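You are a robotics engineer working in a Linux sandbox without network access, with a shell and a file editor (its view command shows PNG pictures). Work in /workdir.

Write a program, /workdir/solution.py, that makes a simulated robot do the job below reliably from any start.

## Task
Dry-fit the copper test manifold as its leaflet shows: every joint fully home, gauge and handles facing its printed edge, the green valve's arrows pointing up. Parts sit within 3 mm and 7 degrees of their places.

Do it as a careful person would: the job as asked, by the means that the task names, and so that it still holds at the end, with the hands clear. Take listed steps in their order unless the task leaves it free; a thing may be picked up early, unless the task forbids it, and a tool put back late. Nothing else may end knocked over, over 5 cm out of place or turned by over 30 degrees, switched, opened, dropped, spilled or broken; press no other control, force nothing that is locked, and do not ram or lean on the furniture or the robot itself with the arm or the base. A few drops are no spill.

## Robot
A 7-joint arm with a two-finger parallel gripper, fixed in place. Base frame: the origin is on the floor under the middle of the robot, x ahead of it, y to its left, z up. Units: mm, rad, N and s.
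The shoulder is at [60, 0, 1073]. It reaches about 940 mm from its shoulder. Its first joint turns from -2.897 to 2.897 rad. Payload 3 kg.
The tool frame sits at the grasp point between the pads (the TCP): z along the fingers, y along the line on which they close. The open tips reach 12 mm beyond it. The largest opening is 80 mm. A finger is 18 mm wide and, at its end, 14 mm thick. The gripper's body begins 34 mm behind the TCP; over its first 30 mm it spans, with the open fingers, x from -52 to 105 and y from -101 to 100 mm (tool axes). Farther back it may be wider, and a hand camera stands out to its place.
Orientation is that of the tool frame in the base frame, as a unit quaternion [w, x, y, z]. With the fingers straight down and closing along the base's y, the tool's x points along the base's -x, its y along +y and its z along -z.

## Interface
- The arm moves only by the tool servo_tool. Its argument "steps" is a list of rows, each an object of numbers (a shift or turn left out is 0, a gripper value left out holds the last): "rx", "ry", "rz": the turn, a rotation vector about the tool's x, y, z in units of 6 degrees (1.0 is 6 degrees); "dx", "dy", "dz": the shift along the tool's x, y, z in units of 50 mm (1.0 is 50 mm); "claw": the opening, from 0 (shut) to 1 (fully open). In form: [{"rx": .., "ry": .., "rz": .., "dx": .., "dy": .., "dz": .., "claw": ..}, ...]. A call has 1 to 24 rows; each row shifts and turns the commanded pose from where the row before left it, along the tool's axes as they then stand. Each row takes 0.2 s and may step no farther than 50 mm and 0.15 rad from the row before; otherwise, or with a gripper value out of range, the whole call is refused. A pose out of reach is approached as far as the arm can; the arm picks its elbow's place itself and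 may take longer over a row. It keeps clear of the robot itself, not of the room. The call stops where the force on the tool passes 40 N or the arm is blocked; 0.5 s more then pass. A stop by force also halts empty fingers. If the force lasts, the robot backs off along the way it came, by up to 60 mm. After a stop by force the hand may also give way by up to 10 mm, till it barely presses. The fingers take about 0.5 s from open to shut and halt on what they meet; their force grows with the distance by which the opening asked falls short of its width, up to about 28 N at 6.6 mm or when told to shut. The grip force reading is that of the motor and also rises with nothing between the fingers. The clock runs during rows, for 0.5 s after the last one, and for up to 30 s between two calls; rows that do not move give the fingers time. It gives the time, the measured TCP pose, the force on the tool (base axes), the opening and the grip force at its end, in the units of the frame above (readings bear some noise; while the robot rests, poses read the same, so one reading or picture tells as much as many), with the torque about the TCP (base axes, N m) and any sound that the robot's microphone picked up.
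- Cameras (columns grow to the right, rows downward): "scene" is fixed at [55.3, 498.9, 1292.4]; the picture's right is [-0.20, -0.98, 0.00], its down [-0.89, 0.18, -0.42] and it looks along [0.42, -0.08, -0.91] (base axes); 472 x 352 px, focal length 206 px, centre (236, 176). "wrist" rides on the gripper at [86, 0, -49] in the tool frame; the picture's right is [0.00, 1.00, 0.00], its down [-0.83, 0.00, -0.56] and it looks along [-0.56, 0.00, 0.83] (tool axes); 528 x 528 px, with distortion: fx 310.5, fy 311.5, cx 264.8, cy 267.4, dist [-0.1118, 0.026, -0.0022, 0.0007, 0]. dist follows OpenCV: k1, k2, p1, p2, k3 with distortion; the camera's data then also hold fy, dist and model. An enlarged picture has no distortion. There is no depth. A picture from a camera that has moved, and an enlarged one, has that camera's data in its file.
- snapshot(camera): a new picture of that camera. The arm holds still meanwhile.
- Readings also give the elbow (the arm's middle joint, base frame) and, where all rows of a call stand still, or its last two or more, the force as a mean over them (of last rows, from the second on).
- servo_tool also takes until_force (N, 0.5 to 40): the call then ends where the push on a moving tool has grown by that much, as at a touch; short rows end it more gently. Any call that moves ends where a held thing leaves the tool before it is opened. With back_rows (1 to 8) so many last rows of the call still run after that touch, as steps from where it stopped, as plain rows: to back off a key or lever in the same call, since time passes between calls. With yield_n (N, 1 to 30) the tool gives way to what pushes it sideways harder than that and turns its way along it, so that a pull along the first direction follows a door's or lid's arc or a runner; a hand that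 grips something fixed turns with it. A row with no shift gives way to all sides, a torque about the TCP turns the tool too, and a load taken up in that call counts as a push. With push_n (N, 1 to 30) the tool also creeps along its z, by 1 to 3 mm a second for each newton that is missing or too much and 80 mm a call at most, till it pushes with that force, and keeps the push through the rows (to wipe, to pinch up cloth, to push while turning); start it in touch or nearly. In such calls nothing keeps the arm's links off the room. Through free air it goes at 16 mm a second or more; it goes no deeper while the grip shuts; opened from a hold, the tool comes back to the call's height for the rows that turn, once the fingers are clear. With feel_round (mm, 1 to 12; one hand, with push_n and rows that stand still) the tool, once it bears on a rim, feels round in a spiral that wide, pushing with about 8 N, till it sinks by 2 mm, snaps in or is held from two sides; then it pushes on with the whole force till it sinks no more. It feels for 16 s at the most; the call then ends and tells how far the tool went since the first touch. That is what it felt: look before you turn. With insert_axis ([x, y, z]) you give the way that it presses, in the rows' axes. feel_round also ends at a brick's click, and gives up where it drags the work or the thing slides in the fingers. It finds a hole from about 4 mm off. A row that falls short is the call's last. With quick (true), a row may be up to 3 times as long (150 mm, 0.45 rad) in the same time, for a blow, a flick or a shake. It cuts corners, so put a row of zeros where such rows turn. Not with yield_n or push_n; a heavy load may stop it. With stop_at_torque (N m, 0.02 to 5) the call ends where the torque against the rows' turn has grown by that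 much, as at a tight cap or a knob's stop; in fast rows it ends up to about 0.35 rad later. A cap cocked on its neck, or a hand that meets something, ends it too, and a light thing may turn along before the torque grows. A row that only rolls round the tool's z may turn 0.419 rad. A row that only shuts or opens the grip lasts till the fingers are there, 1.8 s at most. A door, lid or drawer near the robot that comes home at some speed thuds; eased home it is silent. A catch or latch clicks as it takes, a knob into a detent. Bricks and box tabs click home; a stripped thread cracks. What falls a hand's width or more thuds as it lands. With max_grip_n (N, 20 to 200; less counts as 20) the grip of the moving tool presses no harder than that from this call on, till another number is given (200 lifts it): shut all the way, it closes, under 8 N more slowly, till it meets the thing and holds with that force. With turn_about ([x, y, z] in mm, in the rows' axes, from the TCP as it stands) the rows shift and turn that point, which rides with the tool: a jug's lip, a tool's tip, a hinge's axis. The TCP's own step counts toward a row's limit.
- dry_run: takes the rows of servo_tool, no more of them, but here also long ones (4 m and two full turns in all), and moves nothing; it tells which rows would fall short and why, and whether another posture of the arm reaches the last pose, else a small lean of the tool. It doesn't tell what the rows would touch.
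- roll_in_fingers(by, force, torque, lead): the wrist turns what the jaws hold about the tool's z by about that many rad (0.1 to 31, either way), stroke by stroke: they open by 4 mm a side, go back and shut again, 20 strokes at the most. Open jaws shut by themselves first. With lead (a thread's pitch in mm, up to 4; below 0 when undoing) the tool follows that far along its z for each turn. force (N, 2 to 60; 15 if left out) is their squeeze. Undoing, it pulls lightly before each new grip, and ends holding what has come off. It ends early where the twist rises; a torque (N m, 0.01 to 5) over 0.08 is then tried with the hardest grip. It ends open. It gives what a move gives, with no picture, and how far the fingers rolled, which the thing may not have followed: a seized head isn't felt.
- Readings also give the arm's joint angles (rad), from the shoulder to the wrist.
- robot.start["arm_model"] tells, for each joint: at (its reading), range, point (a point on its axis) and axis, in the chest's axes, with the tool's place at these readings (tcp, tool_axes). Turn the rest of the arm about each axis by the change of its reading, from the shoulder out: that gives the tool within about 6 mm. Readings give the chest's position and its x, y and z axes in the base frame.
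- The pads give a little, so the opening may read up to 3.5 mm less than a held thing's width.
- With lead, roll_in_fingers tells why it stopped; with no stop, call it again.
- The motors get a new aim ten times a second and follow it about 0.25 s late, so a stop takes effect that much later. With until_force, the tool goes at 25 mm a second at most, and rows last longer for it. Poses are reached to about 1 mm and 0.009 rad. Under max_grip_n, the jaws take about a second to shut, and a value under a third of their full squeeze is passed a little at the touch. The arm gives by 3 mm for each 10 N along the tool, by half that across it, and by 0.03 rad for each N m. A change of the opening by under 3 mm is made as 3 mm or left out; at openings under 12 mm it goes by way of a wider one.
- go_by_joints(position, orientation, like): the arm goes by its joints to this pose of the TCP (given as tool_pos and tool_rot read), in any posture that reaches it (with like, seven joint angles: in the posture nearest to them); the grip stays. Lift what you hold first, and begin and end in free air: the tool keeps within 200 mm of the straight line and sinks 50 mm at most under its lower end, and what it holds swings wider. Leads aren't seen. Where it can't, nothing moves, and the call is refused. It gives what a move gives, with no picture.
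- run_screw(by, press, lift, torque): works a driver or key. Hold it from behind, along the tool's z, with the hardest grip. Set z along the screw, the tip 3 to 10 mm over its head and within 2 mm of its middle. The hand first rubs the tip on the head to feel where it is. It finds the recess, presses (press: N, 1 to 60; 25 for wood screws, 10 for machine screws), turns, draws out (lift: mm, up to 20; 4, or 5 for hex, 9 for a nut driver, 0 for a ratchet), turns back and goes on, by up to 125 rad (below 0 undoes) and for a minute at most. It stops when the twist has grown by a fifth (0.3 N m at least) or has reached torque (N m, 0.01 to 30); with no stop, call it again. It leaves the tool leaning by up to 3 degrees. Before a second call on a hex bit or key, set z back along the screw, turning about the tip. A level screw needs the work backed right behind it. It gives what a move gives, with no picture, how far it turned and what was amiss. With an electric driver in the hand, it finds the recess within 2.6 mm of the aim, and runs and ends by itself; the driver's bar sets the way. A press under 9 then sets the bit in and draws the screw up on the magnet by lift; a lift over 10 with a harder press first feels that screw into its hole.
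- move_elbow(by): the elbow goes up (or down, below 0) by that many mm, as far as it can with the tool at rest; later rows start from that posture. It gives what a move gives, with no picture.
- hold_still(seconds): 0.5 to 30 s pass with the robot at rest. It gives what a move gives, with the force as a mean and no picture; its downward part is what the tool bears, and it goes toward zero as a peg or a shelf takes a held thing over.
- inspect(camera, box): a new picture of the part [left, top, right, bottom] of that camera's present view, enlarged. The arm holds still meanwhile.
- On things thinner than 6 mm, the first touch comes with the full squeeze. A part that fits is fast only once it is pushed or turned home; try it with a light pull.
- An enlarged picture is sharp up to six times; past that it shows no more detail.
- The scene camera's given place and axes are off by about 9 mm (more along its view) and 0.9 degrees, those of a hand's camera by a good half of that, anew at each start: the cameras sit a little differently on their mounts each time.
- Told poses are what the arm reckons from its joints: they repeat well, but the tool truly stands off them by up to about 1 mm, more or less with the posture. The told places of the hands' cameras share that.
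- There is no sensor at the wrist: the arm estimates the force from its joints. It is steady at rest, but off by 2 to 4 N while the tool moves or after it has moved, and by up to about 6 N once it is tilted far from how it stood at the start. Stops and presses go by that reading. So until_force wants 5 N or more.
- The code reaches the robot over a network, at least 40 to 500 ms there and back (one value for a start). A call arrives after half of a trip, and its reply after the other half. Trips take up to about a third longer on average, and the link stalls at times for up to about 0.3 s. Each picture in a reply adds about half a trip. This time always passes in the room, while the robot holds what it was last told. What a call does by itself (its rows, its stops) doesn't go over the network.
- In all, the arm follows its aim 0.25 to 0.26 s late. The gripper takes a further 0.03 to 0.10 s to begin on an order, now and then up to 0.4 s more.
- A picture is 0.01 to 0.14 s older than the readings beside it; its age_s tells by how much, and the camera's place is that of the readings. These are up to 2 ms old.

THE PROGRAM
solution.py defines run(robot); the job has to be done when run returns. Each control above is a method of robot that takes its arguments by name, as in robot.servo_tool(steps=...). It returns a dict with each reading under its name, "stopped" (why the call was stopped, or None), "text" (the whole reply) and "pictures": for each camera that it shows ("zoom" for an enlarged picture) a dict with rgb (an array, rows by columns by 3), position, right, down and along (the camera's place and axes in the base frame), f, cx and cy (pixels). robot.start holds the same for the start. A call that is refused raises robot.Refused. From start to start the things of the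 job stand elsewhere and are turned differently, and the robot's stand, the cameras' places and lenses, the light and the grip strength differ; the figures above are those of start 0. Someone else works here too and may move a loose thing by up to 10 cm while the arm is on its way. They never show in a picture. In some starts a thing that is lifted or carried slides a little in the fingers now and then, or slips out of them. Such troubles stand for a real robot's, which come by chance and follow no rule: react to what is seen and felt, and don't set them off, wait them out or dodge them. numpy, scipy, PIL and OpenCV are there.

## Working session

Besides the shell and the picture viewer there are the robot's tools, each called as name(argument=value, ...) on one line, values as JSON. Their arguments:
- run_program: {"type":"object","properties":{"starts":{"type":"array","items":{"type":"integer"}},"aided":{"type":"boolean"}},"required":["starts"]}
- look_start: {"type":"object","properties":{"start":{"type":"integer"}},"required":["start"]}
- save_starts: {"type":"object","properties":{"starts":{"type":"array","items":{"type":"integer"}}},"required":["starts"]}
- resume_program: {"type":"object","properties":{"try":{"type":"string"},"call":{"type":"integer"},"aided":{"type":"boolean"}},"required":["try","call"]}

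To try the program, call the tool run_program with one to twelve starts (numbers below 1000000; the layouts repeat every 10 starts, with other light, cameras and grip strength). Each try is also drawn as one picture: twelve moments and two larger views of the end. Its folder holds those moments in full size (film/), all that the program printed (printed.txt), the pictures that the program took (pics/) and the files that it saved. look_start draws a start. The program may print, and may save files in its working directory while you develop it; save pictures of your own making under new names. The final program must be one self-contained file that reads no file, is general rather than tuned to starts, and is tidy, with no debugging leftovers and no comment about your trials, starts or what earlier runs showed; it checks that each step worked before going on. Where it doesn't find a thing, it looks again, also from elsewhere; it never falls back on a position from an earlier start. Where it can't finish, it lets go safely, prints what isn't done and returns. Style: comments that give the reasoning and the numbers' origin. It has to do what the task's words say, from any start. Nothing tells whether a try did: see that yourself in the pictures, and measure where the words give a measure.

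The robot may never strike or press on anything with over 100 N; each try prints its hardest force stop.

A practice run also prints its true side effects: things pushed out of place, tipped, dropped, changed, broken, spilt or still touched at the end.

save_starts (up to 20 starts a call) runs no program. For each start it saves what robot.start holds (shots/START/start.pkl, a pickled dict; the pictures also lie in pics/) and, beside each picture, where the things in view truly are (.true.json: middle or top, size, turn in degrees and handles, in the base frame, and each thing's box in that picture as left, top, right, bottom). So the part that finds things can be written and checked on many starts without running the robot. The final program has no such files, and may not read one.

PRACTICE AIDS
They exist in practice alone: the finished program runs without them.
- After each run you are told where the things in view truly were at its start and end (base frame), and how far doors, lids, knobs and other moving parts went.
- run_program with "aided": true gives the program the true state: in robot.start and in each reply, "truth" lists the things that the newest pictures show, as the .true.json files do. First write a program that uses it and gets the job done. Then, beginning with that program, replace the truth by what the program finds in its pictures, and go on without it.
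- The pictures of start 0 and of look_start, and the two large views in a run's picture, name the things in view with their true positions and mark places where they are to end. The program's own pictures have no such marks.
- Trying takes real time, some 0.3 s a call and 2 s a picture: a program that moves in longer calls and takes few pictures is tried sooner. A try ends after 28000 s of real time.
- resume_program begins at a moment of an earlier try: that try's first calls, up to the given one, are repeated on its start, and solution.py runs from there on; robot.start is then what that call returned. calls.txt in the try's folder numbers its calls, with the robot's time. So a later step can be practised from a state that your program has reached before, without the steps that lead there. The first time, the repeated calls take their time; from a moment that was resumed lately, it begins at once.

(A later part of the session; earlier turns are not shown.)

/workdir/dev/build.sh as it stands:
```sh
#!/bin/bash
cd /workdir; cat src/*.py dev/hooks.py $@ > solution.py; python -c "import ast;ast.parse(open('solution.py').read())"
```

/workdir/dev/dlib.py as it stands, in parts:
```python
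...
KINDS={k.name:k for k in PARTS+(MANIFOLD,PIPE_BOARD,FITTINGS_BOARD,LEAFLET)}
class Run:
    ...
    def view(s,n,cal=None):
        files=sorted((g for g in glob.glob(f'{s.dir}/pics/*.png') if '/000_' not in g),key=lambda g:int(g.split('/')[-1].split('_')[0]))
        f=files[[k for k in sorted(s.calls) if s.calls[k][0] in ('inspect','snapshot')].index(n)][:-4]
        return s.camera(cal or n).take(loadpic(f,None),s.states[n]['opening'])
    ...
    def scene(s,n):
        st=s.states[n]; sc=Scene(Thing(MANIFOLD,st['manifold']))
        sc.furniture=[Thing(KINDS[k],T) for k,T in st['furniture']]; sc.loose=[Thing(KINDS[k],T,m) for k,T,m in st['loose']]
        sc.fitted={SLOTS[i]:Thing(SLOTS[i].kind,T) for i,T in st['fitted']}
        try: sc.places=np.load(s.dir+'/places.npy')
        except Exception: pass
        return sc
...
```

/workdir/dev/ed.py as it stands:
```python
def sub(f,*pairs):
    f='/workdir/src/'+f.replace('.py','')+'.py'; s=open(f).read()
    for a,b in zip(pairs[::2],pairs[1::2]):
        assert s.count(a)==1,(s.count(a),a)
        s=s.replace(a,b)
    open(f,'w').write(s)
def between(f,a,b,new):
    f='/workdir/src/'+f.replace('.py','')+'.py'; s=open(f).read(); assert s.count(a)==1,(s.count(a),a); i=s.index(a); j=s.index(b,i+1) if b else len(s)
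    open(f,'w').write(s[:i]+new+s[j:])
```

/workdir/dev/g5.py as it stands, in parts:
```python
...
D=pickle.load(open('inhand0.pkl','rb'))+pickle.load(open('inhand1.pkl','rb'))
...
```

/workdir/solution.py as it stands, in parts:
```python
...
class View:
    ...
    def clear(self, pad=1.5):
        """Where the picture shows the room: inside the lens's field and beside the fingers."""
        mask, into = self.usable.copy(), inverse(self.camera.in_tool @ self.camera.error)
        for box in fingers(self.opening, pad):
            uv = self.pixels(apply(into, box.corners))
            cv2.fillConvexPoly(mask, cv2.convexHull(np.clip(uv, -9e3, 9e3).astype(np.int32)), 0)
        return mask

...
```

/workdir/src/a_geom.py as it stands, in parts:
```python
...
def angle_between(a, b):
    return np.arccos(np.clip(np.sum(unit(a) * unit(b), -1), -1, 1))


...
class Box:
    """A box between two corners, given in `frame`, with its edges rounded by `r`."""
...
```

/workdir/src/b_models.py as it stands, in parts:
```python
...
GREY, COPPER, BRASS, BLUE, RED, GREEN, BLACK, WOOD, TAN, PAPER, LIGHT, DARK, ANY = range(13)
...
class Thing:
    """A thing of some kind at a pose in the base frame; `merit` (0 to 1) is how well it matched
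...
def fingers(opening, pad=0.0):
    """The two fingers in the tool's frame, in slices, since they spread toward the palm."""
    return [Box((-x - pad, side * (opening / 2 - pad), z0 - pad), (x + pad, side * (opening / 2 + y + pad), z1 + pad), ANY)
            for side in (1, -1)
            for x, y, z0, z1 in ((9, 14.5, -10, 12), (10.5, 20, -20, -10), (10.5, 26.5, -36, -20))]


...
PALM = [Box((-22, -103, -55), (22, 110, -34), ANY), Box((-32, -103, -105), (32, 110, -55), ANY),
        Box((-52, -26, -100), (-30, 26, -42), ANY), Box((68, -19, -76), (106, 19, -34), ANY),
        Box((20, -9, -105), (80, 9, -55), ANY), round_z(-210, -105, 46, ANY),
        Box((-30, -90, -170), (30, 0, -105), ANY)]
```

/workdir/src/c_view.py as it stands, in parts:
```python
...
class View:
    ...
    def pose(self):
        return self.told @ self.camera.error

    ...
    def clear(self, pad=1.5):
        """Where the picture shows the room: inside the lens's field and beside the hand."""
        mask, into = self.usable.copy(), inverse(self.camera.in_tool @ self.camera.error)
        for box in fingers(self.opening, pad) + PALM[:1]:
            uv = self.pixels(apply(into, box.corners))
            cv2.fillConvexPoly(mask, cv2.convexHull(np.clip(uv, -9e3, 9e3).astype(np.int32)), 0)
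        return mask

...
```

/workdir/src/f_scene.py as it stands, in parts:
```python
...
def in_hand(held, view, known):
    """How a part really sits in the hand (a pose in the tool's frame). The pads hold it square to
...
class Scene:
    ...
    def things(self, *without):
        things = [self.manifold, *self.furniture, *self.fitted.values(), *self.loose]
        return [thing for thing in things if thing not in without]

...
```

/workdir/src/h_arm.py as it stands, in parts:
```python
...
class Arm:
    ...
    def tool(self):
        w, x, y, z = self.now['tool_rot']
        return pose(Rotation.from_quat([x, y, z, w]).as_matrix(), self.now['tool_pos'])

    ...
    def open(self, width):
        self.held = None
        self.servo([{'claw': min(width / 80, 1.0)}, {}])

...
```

View /workdir/view/a.png

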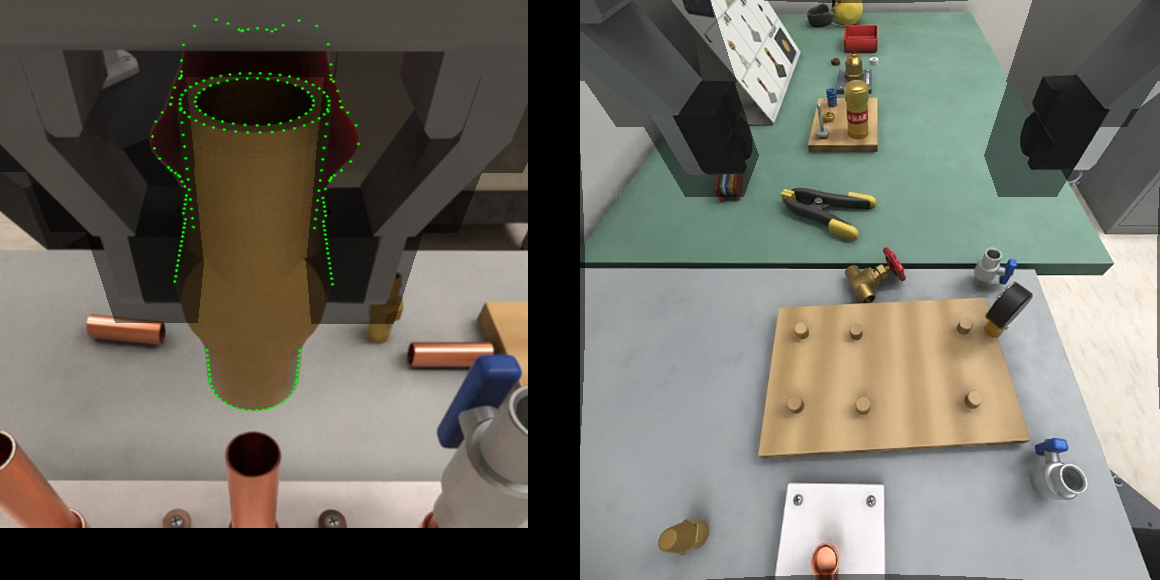

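```bash
cd /workdir/dev && export OMP_NUM_THREADS=1 OPENBLAS_NUM_THREADS=1 && cat > g9.py <<'E'
__name__='x'
exec(open('g5.py').read())
cv2.setNumThreads(1)
def log(*a): pass
R={}; errs=[]; merits=[]
for d in D[int(sys.argv[1])::2]:
    if d['run'] not in R: R={d['run']:Run(d['run'])}
    r=R[d['run']]; n=d['n']; k=KINDS[d['kind']]; v=r.view(n); t=d['truth']
    h=in_hand(Thing(k,d['held']),v,r.scene(n).things()); th=Thing(k,v.tool@h.pose); tilt=np.degrees(angle_between(th.pose[:3,2],Z))
    if t is None: continue
    dc=np.linalg.norm(th.centre-t['centre']); dt=min(abs(tilt-t['tilt']),abs(180-tilt-t['tilt'])); e=np.hypot(dc,dt*0.4); errs.append(e); merits.append(h.merit)
    if e>2.3 or h.merit<0.62: print(d['run'],n,d['kind'],round(dc,1),round(dt),round(float(h.merit),2),'best',round(d['best'],1),flush=True)
print(np.percentile(errs,[50,90,99]),np.percentile(merits,[1,10,50]))
E
(python g9.py 0 > g4_0.txt 2>&1 &) ; timeout 560 python g9.py 1 > g4_1.txt 2>&1; sleep 15; cat g4_0.txt g4_1.txt
```

```text
572
013_start21 310 wheel valve 2.7 1 0.89 best 1.4
024_start69 63 silencer 0.8 0 0.0 best 0.6
024_start69 112 short riser 0.5 1 0.0 best 0.6
024_start69 166 medium riser 0.2 1 0.0 best 0.4
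024_start69 224 long riser 0.8 1 0.0 best 1.9
024_start69 281 ball cock 0.4 0 0.0 best 0.4
024_start69 340 check valve 0.7 0 0.0 best 0.8
024_start69 400 short riser 0.8 1 0.0 best 0.9
024_start69 459 short riser 0.5 0 0.0 best 0.7
024_start69 519 gauge 0.5 1 0.0 best 0.1
028_start73 443 short riser 3.2 1 0.98 best 1.2
013_start23 415 short riser 2.4 0 0.96 best 2.1
015_start51 73 short riser 2.7 0 0.94 best 0.6
015_start53 86 silencer 1.5 0 0.0 best 1.0
015_start53 137 short riser 1.1 0 0.0 best 1.2
015_start53 198 medium riser 1.3 1 0.0 best 1.1
015_start53 258 ball cock 1.5 0 0.0 best 1.1
015_start53 324 wheel valve 1.0 0 0.0 best 1.2
015_start53 381 short riser 0.4 0 0.0 best 1.1
015_start53 439 hose tail 0.9 1 0.0 best 1.1
015_start53 494 silencer 1.4 0 0.0 best 1.3
015_start53 554 return bend 1.9 0 0.0 best 1.8
024_start67 584 wheel valve 1.6 10 0.59 best 2.7
[0.92 1.57 2.71] [0.   0.76 0.94]
572
021_start60 60 silencer 3.1 2 0.77 best 2.8
024_start69 88 gauge 0.6 0 0.0 best 0.3
024_start69 139 short riser 0.6 0 0.0 best 0.5
024_start69 194 medium riser 1.3 0 0.0 best 1.1
024_start69 251 ball cock 0.4 0 0.0 best 0.5
024_start69 310 wheel valve 0.4 0 0.0 best 0.5
024_start69 371 short riser 0.7 0 0.0 best 1.1
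024_start69 429 hose tail 1.1 1 0.0 best 1.0
024_start69 488 silencer 0.7 1 0.0 best 0.9
024_start69 548 return bend 1.5 0 0.0 best 0.6
015_start53 60 return bend 2.4 1 0.0 best 1.9
015_start53 104 short riser 1.8 1 0.0 best 1.2
015_start53 168 medium riser 0.9 0 0.0 best 1.7
015_start53 226 long riser 1.8 0 0.0 best 2.0
015_start53 289 ball cock 1.2 0 0.0 best 1.1
015_start53 356 check valve 1.6 0 0.0 best 1.1
015_start53 412 short riser 0.8 1 0.0 best 1.1
015_start53 467 short riser 1.1 1 0.0 best 0.6
015_start53 527 gauge 1.4 0 0.0 best 1.9
024_start67 486 hose tail 2.1 5 0.68 best 0.9
028_start80 61 silencer 2.7 3 0.85 best 0.7
[0.99 1.66 2.53] [0.   0.77 0.94]
```

```bash
cd /workdir/dev && export OMP_NUM_THREADS=1 OPENBLAS_NUM_THREADS=1 && cat > e1.py <<'E'
from ed import *
sub('c_view','''inside the lens's field and beside the hand."""''','''inside the lens's field and beside the fingers."""''','for box in fingers(self.opening, pad) + PALM[:1]:','for box in fingers(self.opening, pad):')
E
python e1.py; (python g9.py 0 > g4_0.txt 2>&1 &) ; timeout 560 python g9.py 1 > g4_1.txt 2>&1; sleep 15; cat g4_0.txt g4_1.txt
```

```text
572
013_start21 310 wheel valve 2.7 1 0.89 best 1.4
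028_start73 443 short riser 3.2 1 0.98 best 1.2
013_start23 415 short riser 2.4 0 0.96 best 2.1
015_start51 73 short riser 2.7 0 0.94 best 0.6
021_start61 310 wheel valve 4.2 15 0.95 best 4.3
024_start67 584 wheel valve 0.3 6 0.57 best 2.7
[0.94 1.57 2.71] [0.72 0.84 0.95]
572
021_start60 60 silencer 3.1 2 0.77 best 2.8
024_start67 486 hose tail 2.1 5 0.68 best 0.9
028_start80 61 silencer 2.7 3 0.85 best 0.7
[0.99 1.69 2.43] [0.73 0.83 0.95]
```

```bash
cd /workdir/dev && export OMP_NUM_THREADS=1 OPENBLAS_NUM_THREADS=1 && cat > e1.py <<'E'
from ed import *
sub('c_view','''inside the lens's field and beside the fingers."""''','''inside the lens's field and beside the hand."""''','for box in fingers(self.opening, pad):','for box in [*fingers(self.opening, pad), PALM_FACE]:')
sub('b_models','''        Box((-30, -90, -170), (30, 0, -105), ANY)]
''','''        Box((-30, -90, -170), (30, 0, -105), ANY)]
PALM_FACE = Box((-22, -100, -45), (21, 100, -34), ANY)      # what the hand camera may show of it
''')
E
python e1.py; (python g9.py 0 > g4_0.txt 2>&1 &) ; timeout 560 python g9.py 1 > g4_1.txt 2>&1; sleep 15; cat g4_0.txt g4_1.txt
```

```text
572
013_start21 310 wheel valve 2.7 1 0.89 best 1.4
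028_start73 443 short riser 3.2 1 0.98 best 1.2
013_start23 415 short riser 2.4 0 0.96 best 2.1
015_start51 73 short riser 2.7 0 0.94 best 0.6
024_start67 584 wheel valve 1.1 7 0.68 best 2.7
[0.94 1.58 2.71] [0.72 0.83 0.95]
572
021_start60 60 silencer 3.1 2 0.77 best 2.8
024_start66 449 silencer 2.9 2 0.85 best 1.0
024_start67 486 hose tail 2.1 5 0.68 best 0.9
028_start80 61 silencer 2.7 3 0.85 best 0.7
[0.99 1.7  2.96] [0.73 0.83 0.95]
```

```bash
cd /workdir && cat dev/mkresume.py && grep -n "PALM_FACE" src/*.py | cut -c1-120 && sed -n '584,588p' runs/032_start94/calls.txt | cut -c1-120
```

```text
# usage: mkresume.py RUN N : builds solution.py to go on after call N of that run
import sys,base64,os; sys.path.insert(0,'/workdir/dev')
from dlib import *
r=Run(sys.argv[1]); n=int(sys.argv[2]); n=min(n,max(r.states)-1); st=r.states[n+1]
import glob; lens=json.load(open(sorted(glob.glob('/workdir/runs/*_'+sys.argv[1].split('_')[1]+'/pics/000_wrist.json'))[0]))
sc=r.scene(n+1); x,y=np.meshgrid(np.arange(-600,421,10),np.arange(100,260,10)); pl=np.vstack([sc.places,apply(sc.manifold.pose,np.dstack([x,y,0*x]).reshape(-1,3))])
blob=base64.b64encode(pickle.dumps((st,r.start,lens,pl.astype(np.float32)))).decode()
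open('/tmp/resume.py','w').write(f'''
import base64 as _b
_st,_start,_lens,_pl=_pk.loads(_b.b64decode("{blob}"))
_K={{k.name:k for k in PARTS+(MANIFOLD,PIPE_BOARD,FITTINGS_BOARD,LEAFLET)}}
_run=run
class _R:
    def __init__(s,robot): s._r=robot; s.Refused=robot.Refused; _lens['rgb']=np.zeros((528,528,3),np.uint8); s.start=dict(_start,pictures=dict(wrist=_lens)); s.now=robot.start
    def __getattr__(s,n): return getattr(s._r,n)
def _bearings(job):
    arm=job.arm; arm.now=arm.robot._r.now; arm.camera.error=_st['error']; arm.camera.cast=_st['cast']; arm.camera.in_tool=_st['in_tool']
    sc=job.scene=Scene(Thing(MANIFOLD,_st['manifold'])); sc.places=_pl.astype(float); np.save('places.npy',sc.places)
    sc.furniture=[Thing(_K[k],T) for k,T in _st['furniture']]; sc.loose=[Thing(_K[k],T,m) for k,T,m in _st['loose']]
    sc.fitted={{SLOTS[i]:Thing(SLOTS[i].kind,T) for i,T in _st['fitted']}}; sc.sound=set(sc.fitted)
    if _st['held']: arm.held=Thing(_K[_st['held'][0]],_st['held'][1])
    job.planner.bench, arm.ceiling = sc.bench, sc.bench + 340
Job.get_bearings=_bearings
def run(robot): _run(_R(robot))
''')
os.system('bash /workdir/dev/build.sh /tmp/resume.py')
src/b_models.py:223:PALM_FACE = Box((-22, -100, -45), (21, 100, -34), ANY)      # what the hand camera may show of it
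src/c_view.py:80:        for box in [*fingers(self.opening, pad), PALM_FACE]:
584 1141.8 s servo_tool
585 1145.1 s servo_tool
586 1145.2 s snapshot
587 1154.2 s servo_tool
588 1154.3 s inspect
```

```bash
cd /workdir/dev && export OMP_NUM_THREADS=1 OPENBLAS_NUM_THREADS=1 && python mkresume.py 032_start94 586 && wc -l ../solution.py
```

```text
2708 ../solution.py
```

resume_program(try="032_start94", call=586, aided=true)

```text
start 94: the program ran to its end; ended at 1430 s after 147 calls; force stops 0; side effects: none; picture: runs/033_start94/film.png
truly, at the start (base frame, mm): short copper riser middle [302.0, 476.0, 755.0], turned -6.0 degrees; blue ball cock middle [558.0, 29.0, 760.0], turned -57.0 degrees; manifold gauge middle [509.0, 100.0, 788.0], turned 86.0 degrees; wheel valve middle [670.0, 144.0, 748.0], turned -107.0 degrees; check valve middle [339.0, 335.0, 759.0], turned 99.0 degrees; return bend middle [194.0, 494.0, 763.0], turned 107.0 degrees; long copper riser middle [157.0, 785.0, 821.0], turned -38.0 degrees; short copper riser middle [288.0, 547.0, 774.0], turned 147.0 degrees; blue ball cock middle [391.0, 189.0, 760.0], turned 37.0 degrees; air silencer middle [583.0, 456.0, 755.0], turned 118.0 degrees; fittings board middle [568.0, 222.0, 747.0], turned -41.0 degrees; manifold leaflet middle [451.0, 744.0, 863.0], turned -50.0 degrees
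truly, at the end (base frame, mm): short copper riser middle [275.0, 587.0, 797.0], turned -51.0 degrees; blue ball cock middle [481.0, 368.0, 834.0], turned -45.0 degrees; short copper riser middle [275.0, 587.0, 871.0], turned 139.0 degrees; manifold gauge middle [275.0, 586.0, 918.0], turned -43.0 degrees; medium copper riser middle [328.0, 534.0, 810.0], turned -39.0 degrees; wheel valve middle [311.0, 516.0, 856.0], turned -45.0 degrees; hose tail middle [326.0, 532.0, 892.0], turned -106.0 degrees; medium copper riser middle [382.0, 481.0, 809.0], turned -84.0 degrees; check valve middle [382.0, 481.0, 858.0], turned -122.0 degrees; short copper riser middle [487.0, 375.0, 871.0], turned 94.0 degrees; return bend middle [408.0, 455.0, 934.0], turned 135.0 degrees; long copper riser middle [435.0, 428.0, 845.0], turned -49.0 degrees; short copper riser middle [488.0, 375.0, 797.0], turned -128.0 degrees; blue ball cock middle [269.0, 581.0, 834.0], turned -48.0 degrees; short copper riser middle [382.0, 481.0, 894.0], turned -82.0 degrees; air silencer middle [486.0, 375.0, 903.0], turned 156.0 degrees
The manifold is dry-fitted and checked.
fitted 16 calls 147 real 623 cpu 22
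```

```bash
cd /workdir && bash dev/build.sh && cp -r src dev/bak/src_033 && wc -l solution.py
```

```text
2691 solution.py
```

run_program(starts=[104,105,106,109,101,103], aided=true)

```text
start 104: the program ran to its end; ended at 1234 s after 655 calls; force stops 0; side effects: none; picture: runs/034_start104/film.png
truly, at the start (base frame, mm): short copper riser middle [302.0, 476.0, 755.0], turned -6.0 degrees; blue ball cock middle [558.0, 29.0, 760.0], turned -57.0 degrees; short copper riser middle [1.0, 724.0, 755.0], turned -132.0 degrees; manifold gauge middle [509.0, 100.0, 788.0], turned 86.0 degrees; medium copper riser middle [244.0, 718.0, 785.0], turned -38.0 degrees; wheel valve middle [670.0, 144.0, 748.0], turned -107.0 degrees; hose tail middle [279.0, 698.0, 755.0], turned 115.0 degrees; medium copper riser middle [201.0, 752.0, 785.0], turned -38.0 degrees; check valve middle [339.0, 335.0, 759.0], turned 99.0 degrees; short copper riser middle [-8.0, 518.0, 755.0], turned -148.0 degrees; return bend middle [194.0, 494.0, 763.0], turned 107.0 degrees; long copper riser middle [157.0, 785.0, 821.0], turned -38.0 degrees; short copper riser middle [288.0, 547.0, 774.0], turned 147.0 degrees; blue ball cock middle [391.0, 189.0, 760.0], turned 37.0 degrees; short copper riser middle [-35.0, 595.0, 755.0], turned -100.0 degrees; air silencer middle [583.0, 456.0, 755.0], turned 118.0 degrees
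truly, at the end (base frame, mm): short copper riser middle [275.0, 587.0, 797.0], turned -83.0 degrees; blue ball cock middle [481.0, 368.0, 834.0], turned -46.0 degrees; short copper riser middle [275.0, 587.0, 871.0], turned 167.0 degrees; manifold gauge middle [275.0, 587.0, 918.0], turned -45.0 degrees; medium copper riser middle [328.0, 534.0, 810.0], turned -154.0 degrees; wheel valve middle [311.0, 516.0, 856.0], turned -44.0 degrees; hose tail middle [326.0, 532.0, 892.0], turned -128.0 degrees; medium copper riser middle [382.0, 481.0, 809.0], turned -94.0 degrees; check valve middle [382.0, 481.0, 858.0], turned -133.0 degrees; short copper riser middle [487.0, 375.0, 871.0], turned 128.0 degrees; return bend middle [408.0, 454.0, 934.0], turned 135.0 degrees; long copper riser middle [435.0, 428.0, 845.0], turned -47.0 degrees; blue ball cock middle [269.0, 581.0, 834.0], turned -45.0 degrees; short copper riser middle [381.0, 481.0, 894.0], turned -72.0 degrees; air silencer middle [487.0, 374.0, 903.0], turned 168.0 degrees; fittings board middle [568.0, 222.0, 747.0], turned -41.0 degrees
Set back: the check valve slipped out of the fingers.
The manifold is dry-fitted and checked.
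fitted 16 calls 655 real 843 cpu 160

start 105: the program ran to its end; ended at 1362 s after 769 calls; force stops 0; side effects: none; picture: runs/034_start105/film.png
truly, at the start (base frame, mm): short copper riser middle [114.0, 431.0, 755.0], turned 151.0 degrees; blue ball cock middle [602.0, 275.0, 778.0], turned -134.0 degrees; short copper riser middle [388.0, 598.0, 755.0], turned 110.0 degrees; manifold gauge middle [720.0, 318.0, 770.0], turned 11.0 degrees; medium copper riser middle [274.0, 648.0, 785.0], turned -38.0 degrees; wheel valve middle [395.0, 295.0, 757.0], turned 106.0 degrees; hose tail middle [242.0, 796.0, 755.0], turned 21.0 degrees; medium copper riser middle [231.0, 682.0, 785.0], turned -38.0 degrees; check valve middle [484.0, 263.0, 759.0], turned 81.0 degrees; short copper riser middle [105.0, 702.0, 738.0], turned -129.0 degrees; return bend middle [355.0, 472.0, 782.0], turned -55.0 degrees; long copper riser middle [187.0, 716.0, 821.0], turned -38.0 degrees; short copper riser middle [257.0, 335.0, 755.0], turned 136.0 degrees; blue ball cock middle [296.0, 261.0, 760.0], turned 27.0 degrees; short copper riser middle [298.0, 394.0, 755.0], turned -158.0 degrees; air silencer middle [550.0, 314.0, 774.0], turned -137.0 degrees
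truly, at the end (base frame, mm): short copper riser middle [522.0, 339.0, 871.0], turned -42.0 degrees; blue ball cock middle [304.0, 545.0, 834.0], turned -45.0 degrees; short copper riser middle [311.0, 552.0, 797.0], turned 120.0 degrees; manifold gauge middle [308.0, 550.0, 918.0], turned -42.0 degrees; medium copper riser middle [364.0, 498.0, 810.0], turned -32.0 degrees; wheel valve middle [346.0, 481.0, 856.0], turned -45.0 degrees; hose tail middle [362.0, 496.0, 892.0], turned 14.0 degrees; medium copper riser middle [417.0, 446.0, 809.0], turned -74.0 degrees; check valve middle [417.0, 446.0, 858.0], turned 56.0 degrees; short copper riser middle [417.0, 446.0, 894.0], turned -133.0 degrees; return bend middle [444.0, 419.0, 934.0], turned -45.0 degrees; long copper riser middle [470.0, 393.0, 845.0], turned -5.0 degrees; short copper riser middle [309.0, 551.0, 871.0], turned 155.0 degrees; blue ball cock middle [516.0, 333.0, 834.0], turned -46.0 degrees; short copper riser middle [523.0, 340.0, 797.0], turned 178.0 degrees; air silencer middle [522.0, 339.0, 903.0], turned 45.0 degrees
Set back: the fingers did not close on the short riser as planned.
Set back: the short riser slipped out of the fingers.
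The manifold is dry-fitted and checked.
fitted 16 calls 769 real 925 cpu 172

start 106: the program ran to its end; ended at 1315 s after 599 calls; force stops 0; side effects: none; picture: runs/034_start106/film.png
truly, at the start (base frame, mm): short copper riser middle [45.0, 468.0, 755.0], turned -4.0 degrees; blue ball cock middle [199.0, 365.0, 760.0], turned -72.0 degrees; short copper riser middle [93.0, 511.0, 755.0], turned -60.0 degrees; manifold gauge middle [604.0, 222.0, 788.0], turned 69.0 degrees; medium copper riser middle [231.0, 749.0, 785.0], turned -51.0 degrees; wheel valve middle [538.0, 59.0, 757.0], turned -14.0 degrees; medium copper riser middle [196.0, 792.0, 785.0], turned -51.0 degrees; check valve middle [269.0, 273.0, 759.0], turned -120.0 degrees; short copper riser middle [280.0, 383.0, 755.0], turned 26.0 degrees; return bend middle [45.0, 568.0, 763.0], turned -163.0 degrees; long copper riser middle [162.0, 835.0, 821.0], turned -51.0 degrees; short copper riser middle [93.0, 665.0, 773.0], turned -176.0 degrees; blue ball cock middle [408.0, 284.0, 760.0], turned -23.0 degrees; short copper riser middle [114.0, 829.0, 773.0], turned 0.0 degrees; air silencer middle [320.0, 345.0, 755.0], turned -72.0 degrees
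truly, at the end (base frame, mm): short copper riser middle [451.0, 410.0, 871.0], turned 58.0 degrees; blue ball cock middle [445.0, 404.0, 834.0], turned -46.0 degrees; short copper riser middle [240.0, 622.0, 871.0], turned -166.0 degrees; manifold gauge middle [239.0, 621.0, 918.0], turned -45.0 degrees; medium copper riser middle [293.0, 569.0, 809.0], turned 125.0 degrees; wheel valve middle [276.0, 551.0, 856.0], turned -45.0 degrees; hose tail middle [292.0, 567.0, 892.0], turned 106.0 degrees; medium copper riser middle [347.0, 516.0, 809.0], turned -87.0 degrees; check valve middle [347.0, 516.0, 858.0], turned -16.0 degrees; short copper riser middle [240.0, 622.0, 797.0], turned 37.0 degrees; return bend middle [373.0, 490.0, 934.0], turned -45.0 degrees; long copper riser middle [399.0, 463.0, 845.0], turned -106.0 degrees; blue ball cock middle [234.0, 616.0, 834.0], turned -45.0 degrees; short copper riser middle [347.0, 516.0, 894.0], turned 95.0 degrees; air silencer middle [450.0, 410.0, 903.0], turned 60.0 degrees; fittings board middle [530.0, 247.0, 747.0], turned -45.0 degrees
The manifold is dry-fitted and checked.
fitted 16 calls 599 real 857 cpu 144

start 109: the program ran to its end; ended at 1356 s after 639 calls; force stops 0; side effects: none; picture: runs/034_start109/film.png
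truly, at the start (base frame, mm): short copper riser middle [534.0, 316.0, 774.0], turned 162.0 degrees; blue ball cock middle [390.0, 45.0, 760.0], turned -158.0 degrees; short copper riser middle [403.0, 177.0, 755.0], turned -33.0 degrees; manifold gauge middle [602.0, -24.0, 789.0], turned 124.0 degrees; medium copper riser middle [577.0, 360.0, 785.0], turned -82.0 degrees; wheel valve middle [319.0, -121.0, 757.0], turned 157.0 degrees; hose tail middle [341.0, 358.0, 755.0], turned 13.0 degrees; medium copper riser middle [569.0, 414.0, 785.0], turned -82.0 degrees; check valve middle [469.0, -26.0, 759.0], turned -2.0 degrees; short copper riser middle [313.0, 401.0, 755.0], turned -2.0 degrees; return bend middle [471.0, 587.0, 763.0], turned 149.0 degrees; long copper riser middle [561.0, 469.0, 821.0], turned -82.0 degrees; short copper riser middle [527.0, 32.0, 774.0], turned 89.0 degrees; blue ball cock middle [478.0, -330.0, 760.0], turned 95.0 degrees; short copper riser middle [591.0, 551.0, 755.0], turned -118.0 degrees; air silencer middle [685.0, 73.0, 755.0], turned -89.0 degrees
truly, at the end (base frame, mm): blue ball cock middle [551.0, 270.0, 834.0], turned -90.0 degrees; short copper riser middle [560.0, 270.0, 871.0], turned -17.0 degrees; manifold gauge middle [559.0, 270.0, 918.0], turned -90.0 degrees; medium copper riser middle [559.0, 195.0, 810.0], turned -73.0 degrees; wheel valve middle [535.0, 194.0, 856.0], turned -89.0 degrees; hose tail middle [557.0, 195.0, 892.0], turned -88.0 degrees; medium copper riser middle [560.0, 120.0, 809.0], turned -99.0 degrees; check valve middle [560.0, 120.0, 858.0], turned -101.0 degrees; return bend middle [560.0, 82.0, 934.0], turned -90.0 degrees; long copper riser middle [560.0, 45.0, 845.0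], turned -52.0 degrees; blue ball cock middle [551.0, -30.0, 834.0], turned -89.0 degrees; short copper riser middle [560.0, 120.0, 894.0], turned 9.0 degrees; air silencer middle [559.0, -30.0, 903.0], turned -62.0 degrees; fittings board middle [500.0, -200.0, 747.0], turned -90.0 degrees; manifold leaflet middle [825.0, 109.0, 863.0], turned -88.0 degrees
The manifold is dry-fitted and checked.
fitted 16 calls 639 real 873 cpu 144

start 101: the program ran to its end; ended at 1142 s after 651 calls; force stops 0; side effects: none; picture: runs/034_start101/film.png
truly, at the start (base frame, mm): short copper riser middle [66.0, 592.0, 738.0], turned -135.0 degrees; blue ball cock middle [267.0, 544.0, 779.0], turned 162.0 degrees; short copper riser middle [225.0, 615.0, 774.0], turned -116.0 degrees; manifold gauge middle [473.0, 483.0, 770.0], turned 178.0 degrees; medium copper riser middle [152.0, 760.0, 785.0], turned -45.0 degrees; wheel valve middle [344.0, 342.0, 757.0], turned 163.0 degrees; hose tail middle [78.0, 545.0, 755.0], turned -53.0 degrees; medium copper riser middle [113.0, 799.0, 785.0], turned -45.0 degrees; check valve middle [649.0, 296.0, 777.0], turned 132.0 degrees; short copper riser middle [238.0, 734.0, 755.0], turned 47.0 degrees; return bend middle [-56.0, 817.0, 763.0], turned 81.0 degrees; long copper riser middle [74.0, 838.0, 821.0], turned -45.0 degrees; short copper riser middle [257.0, 704.0, 755.0], turned 28.0 degrees; blue ball cock middle [539.0, 137.0, 742.0], turned 39.0 degrees; short copper riser middle [36.0, 684.0, 773.0], turned 4.0 degrees; air silencer middle [535.0, 497.0, 755.0], turned 31.0 degrees
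truly, at the end (base frame, mm): short copper riser middle [311.0, 552.0, 894.0], turned 90.0 degrees; blue ball cock middle [198.0, 651.0, 834.0], turned -45.0 degrees; short copper riser middle [417.0, 445.0, 797.0], turned -39.0 degrees; manifold gauge middle [204.0, 657.0, 918.0], turned -45.0 degrees; medium copper riser middle [258.0, 604.0, 810.0], turned 63.0 degrees; wheel valve middle [240.0, 587.0, 856.0], turned -46.0 degrees; hose tail middle [256.0, 603.0, 892.0], turned -74.0 degrees; medium copper riser middle [311.0, 551.0, 809.0], turned -87.0 degrees; check valve middle [311.0, 552.0, 858.0], turned -178.0 degrees; short copper riser middle [204.0, 657.0, 871.0], turned -82.0 degrees; return bend middle [338.0, 525.0, 934.0], turned -45.0 degrees; long copper riser middle [364.0, 499.0, 845.0], turned -41.0 degrees; short copper riser middle [205.0, 658.0, 797.0], turned 26.0 degrees; blue ball cock middle [410.0, 439.0, 834.0], turned -45.0 degrees; short copper riser middle [416.0, 445.0, 871.0], turned -21.0 degrees; air silencer middle [416.0, 445.0, 903.0], turned 95.0 degrees
Set back: the wheel valve slipped out of the fingers.
The manifold is dry-fitted and checked.
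fitted 16 calls 651 real 840 cpu 169

start 103: the program ran to its end; ended at 1181 s after 598 calls; force stops 0; side effects: none; picture: runs/034_start103/film.png
truly, at the start (base frame, mm): short copper riser middle [667.0, 527.0, 755.0], turned 35.0 degrees; blue ball cock middle [464.0, 105.0, 760.0], turned 128.0 degrees; short copper riser middle [516.0, 585.0, 755.0], turned -134.0 degrees; manifold gauge middle [677.0, -32.0, 770.0], turned 105.0 degrees; medium copper riser middle [646.0, 422.0, 785.0], turned -79.0 degrees; wheel valve middle [637.0, -114.0, 765.0], turned -62.0 degrees; hose tail middle [428.0, 573.0, 740.0], turned 17.0 degrees; medium copper riser middle [636.0, 476.0, 785.0], turned -79.0 degrees; check valve middle [608.0, -256.0, 759.0], turned -3.0 degrees; short copper riser middle [381.0, 298.0, 755.0], turned 74.0 degrees; return bend middle [559.0, 139.0, 774.0], turned 70.0 degrees; long copper riser middle [626.0, 530.0, 821.0], turned -79.0 degrees; short copper riser middle [680.0, 284.0, 755.0], turned -157.0 degrees; blue ball cock middle [732.0, -247.0, 760.0], turned 17.0 degrees; short copper riser middle [680.0, 582.0, 755.0], turned -34.0 degrees; air silencer middle [650.0, 116.0, 774.0], turned 85.0 degrees
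truly, at the end (base frame, mm): short copper riser middle [609.0, 20.0, 871.0], turned 54.0 degrees; blue ball cock middle [600.0, 320.0, 834.0], turned -89.0 degrees; short copper riser middle [610.0, 20.0, 797.0], turned 117.0 degrees; manifold gauge middle [677.0, -32.0, 770.0], turned 105.0 degrees; wheel valve middle [585.0, 245.0, 856.0], turned -89.0 degrees; hose tail middle [711.0, 177.0, 740.0], turned 173.0 degrees; medium copper riser middle [610.0, 170.0, 809.0], turned -126.0 degrees; check valve middle [610.0, 170.0, 858.0], turned -139.0 degrees; short copper riser middle [608.0, 320.0, 871.0], turned 41.0 degrees; return bend middle [390.0, 180.0, 763.0], turned 90.0 degrees; long copper riser middle [610.0, 95.0, 845.0], turned -114.0 degrees; short copper riser middle [610.0, 320.0, 797.0], turned -118.0 degrees; blue ball cock middle [600.0, 20.0, 834.0], turned -90.0 degrees; air silencer middle [470.0, 241.0, 755.0], turned -8.0 degrees; manifold leaflet middle [822.0, 166.0, 863.0], turned -87.0 degrees; pipe board middle [543.0, 459.0, 747.0], turned -79.0 degrees
Set back: the hose tail over socket 2 is not in its joint.
Set back: the hand cannot get at the hose tail.
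Set back: the hand cannot get at the hose tail.
Set back: the hand cannot get at the hose tail.
Set back: the hand cannot get at the hose tail.
Set back: the hand cannot get at the hose tail.
Set back: the hand cannot get at the hose tail.
Set back: the hand cannot get at the hose tail.
Set back: the hand cannot get at the hose tail.
Set back: the hand cannot get at the hose tail.
Set back: the hand cannot get at the hose tail.
Set back: the hand cannot get at the hose tail.
Set back: the hand cannot get at the hose tail.
Set back: the hand cannot get at the hose tail.
Set back: the hand cannot get at the hose tail.
Set back: the hand cannot get at the hose tail.
Set back: the hand cannot get at the hose tail.
Set back: the hand cannot get at the hose tail.
Set back: the hand cannot get at the hose tail.
Set back: the hand cannot get at the hose tail.
Set back: the hand cannot get at the hose tail.
Set back: the hand cannot get at the hose tail.
Set back: the hand cannot get at the hose tail.
Set back: the hand cannot get at the hose tail.
Stopped, since the hose tail over socket 2 could not be fitted.
Not done: the hose tail over socket 2, the short riser over socket 3, the silencer over socket 5, the gauge over socket 1, the return bend over socket 3 and 4.
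fitted 11 calls 598 real 966 cpu 317
```

```bash
cd /workdir && n=$(grep -n "===== the hose tail" runs/034_start103/log.txt | head -1 | cut -d: -f1); tail -n +$n runs/034_start103/log.txt | grep -v "^\[[0-9]* [0-9]*s\]  *$" | cut -c1-210 | head -62
```

```text
[450 613s] ===== the hose tail over socket 2 826.50
[455 618s] examine hose tail [-404. -182.   11.] ((hose tail [-404. -182.    9.] 0.84 (((hose  468 0.84) (hose  220 0.37)) 2.00 0.83) T:[-0.8 -0.4  0.8] yaw - tilt 84/85))
[455 619s] move True 5.36 11.00 0 [-43.  -0.  24.] lean (18 68)
[458 622s] pick [-0.01 -0.07  0.06] 0.78 0.64 1.00 0.79 T:[-0.8 -0.4  0.7] yaw - tilt 84/86
[462 624s] grip 9.80 11.00 [ 0.38  0.5  -0.43]
[467 630s] load [-3.38  0.03 -0.23] [-0.   -0.12 -0.  ] 0.89 0.98
[467 630s]     T:[ 0.4 -0.6  2.9] yaw - tilt 2/0
[467 630s] joint [0.  0.7] 0.97 [-75.71  -2.23]
[469 632s] load [-0.09  0.01  0.02] [-0.   -0.04 -0.  ] 0.96 0.96
[469 632s]     T:[ 0.5 -0.9  2.8] yaw - tilt 2/0
[469 632s] joint [-0.33  0.67] 0.95 [-75.68  -2.56]
[472 635s] touch -2.81 (-0.40 1.40 0.60)
[474 637s] load [-0.09 -0.01  0.07] [ 0.   -0.04  0.  ] 0.96 0.96
[474 637s]     T:[ 0.9 -0.3  2.7] yaw - tilt 2/0
[474 637s] joint [-0.    0.79] 0.94 [-75.82  -2.23]
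[477 639s] touch 14.90 (0.90 1.00 0.90)
[478 649s] round -4.01 [ 4.8  -1.71] stopped in row 2: it sank and bears again, or is held from two sides; the commanded pose is now the measured one
[480 650s] load [-2.43 -0.03  1.81] [0.   0.11 0.01] 0.94 0.93
[480 650s]     T:[-1.4  1.2  6.8] yaw - tilt 2/1
[480 650s] joint [-0.77  0.3 ] 0.97 [-75.15  -3.01]
[482 652s] load [ 0.1   0.01 -0.06] [-0.    0.04 -0.  ] 0.95 0.95
[482 652s]     T:[-2.   0.3  6.8] yaw - tilt 2/0
[482 652s] joint [-0.    0.22] 0.97 [-75.26  -2.23]
[485 655s] touch 10.35 (-0.30 -0.70 0.40)
[486 657s] push 7.60 (1.90 -2.20 1.30) [ 1.79 -1.19]
[488 659s]   reply None heard: thud
[490 662s] ===== the hose tail over socket 2 901.60
[494 665s]    options (-94.61 -7.63) (0.30 0.32)
[494 665s] verify the hose tail over socket 2 [ -1.21  -3.35 -28.16] [ 1.82 -0.75] 0.00 0.32 0.62 T:[ 104.4  -68.2 -124. ] yaw - tilt 85/2 T:[ 100.7  -67.8 -152.1] yaw - tilt 85/0
[505 679s] search_near ((hose tail [ -7. 102.  11.] 0.58))
[505 679s] MISHAP the hose tail over socket 2 is not in its joint 
[505 679s] ===== the hose tail over socket 2 928.90
[509 686s] examine hose tail [ -7. 102.  11.] ((hose tail [ -7. 100.  11.] 0.79 (((hose  328 0.85) (hose  249 0.66)) 1.80 0.74) T:[ 0.8 -0.2 -1.3] yaw - tilt 85/84))
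[509 692s] MISHAP the hand cannot get at the hose tail 
[509 692s] ===== the hose tail over socket 2 937.30
[513 698s] examine hose tail [ -7. 100.  11.] ((hose tail [ -7. 100.  11.] 0.80 (((hose  319 0.82) (hose  195 0.69)) 1.80 0.77) T:[ 0.6  0.4 -1.2] yaw - tilt 85/84))
[513 703s] MISHAP the hand cannot get at the hose tail 
[513 703s] ===== the hose tail over socket 2 948.30
[517 709s] examine hose tail [ -7. 100.  11.] ((hose tail [ -7. 102.   9.] 0.84 (((hose  326 0.84) (hose  220 0.70)) 1.80 0.78) T:[-1.6  0.3  1.1] yaw - tilt 85/85))
[517 715s] MISHAP the hand cannot get at the hose tail 
[517 715s] ===== the hose tail over socket 2 958.90
[521 722s] examine hose tail [ -7. 102.   9.] ((hose tail [ -6. 102.   9.] 0.82 (((hose  313 0.82) (hose  174 0.70)) 1.80 0.76) T:[-1.7  0.8  1.1] yaw - tilt 85/83))
[521 728s] MISHAP the hand cannot get at the hose tail 
[521 728s] ===== the hose tail over socket 2 968.90
[525 735s] examine hose tail [ -6. 102.   9.] ((hose tail [ -6. 103.   8.] 0.85 (((hose  344 0.85) (hose  247 0.42)) 1.80 0.79) T:[-2.3  0.8  1.7] yaw - tilt 85/84))
[525 740s] MISHAP the hand cannot get at the hose tail 
[525 740s] ===== the hose tail over socket 2 980.00
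[529 747s] examine hose tail [ -6. 103.   8.] ((hose tail [ -7. 102.   8.] 0.85 (((hose  347 0.85) (hose  193 0.70)) 1.80 0.81) T:[-1.7  0.1  1.4] yaw - tilt 85/86))
[529 752s] MISHAP the hand cannot get at the hose tail 
[529 752s] ===== the hose tail over socket 2 990.30
[533 760s] examine hose tail [ -7. 102.   8.] ((hose tail [ -7. 102.   9.] 0.85 (((hose  313 0.85) (hose  170 0.46)) 1.80 0.75) T:[-1.4 -0.1  0.8] yaw - tilt 85/87))
[533 765s] MISHAP the hand cannot get at the hose tail 
[533 765s] ===== the hose tail over socket 2 1000.80
[537 771s] examine hose tail [ -7. 102.   9.] ((hose tail [ -7. 100.  11.] 0.77 (((hose  322 0.83) (hose  257 0.71)) 1.80 0.76) T:[ 0.7  0.3 -1.3] yaw - tilt 85/83))
[537 777s] MISHAP the hand cannot get at the hose tail 
[537 777s] ===== the hose tail over socket 2 1011.30
[541 783s] examine hose tail [ -7. 100.  11.] ((hose tail [ -7. 100.  11.] 0.86 (((hose  429 0.85) (hose  374 0.46)) 1.80 0.86) T:[ 0.3 -0.2 -1.2] yaw - tilt 85/86))
[541 789s] MISHAP the hand cannot get at the hose tail 
[541 789s] ===== the hose tail over socket 2 1022.30
[545 796s] examine hose tail [ -7. 100.  11.] ((hose tail [ -7. 104.   7.] 0.88 (((hose  244 0.88) (hose  -35 0.39)) 1.80 0.79) T:[-3.7  0.   2.9] yaw - tilt 85/85))
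[545 802s] MISHAP the hand cannot get at the hose tail 
[545 802s] ===== the hose tail over socket 2 1033.30
```

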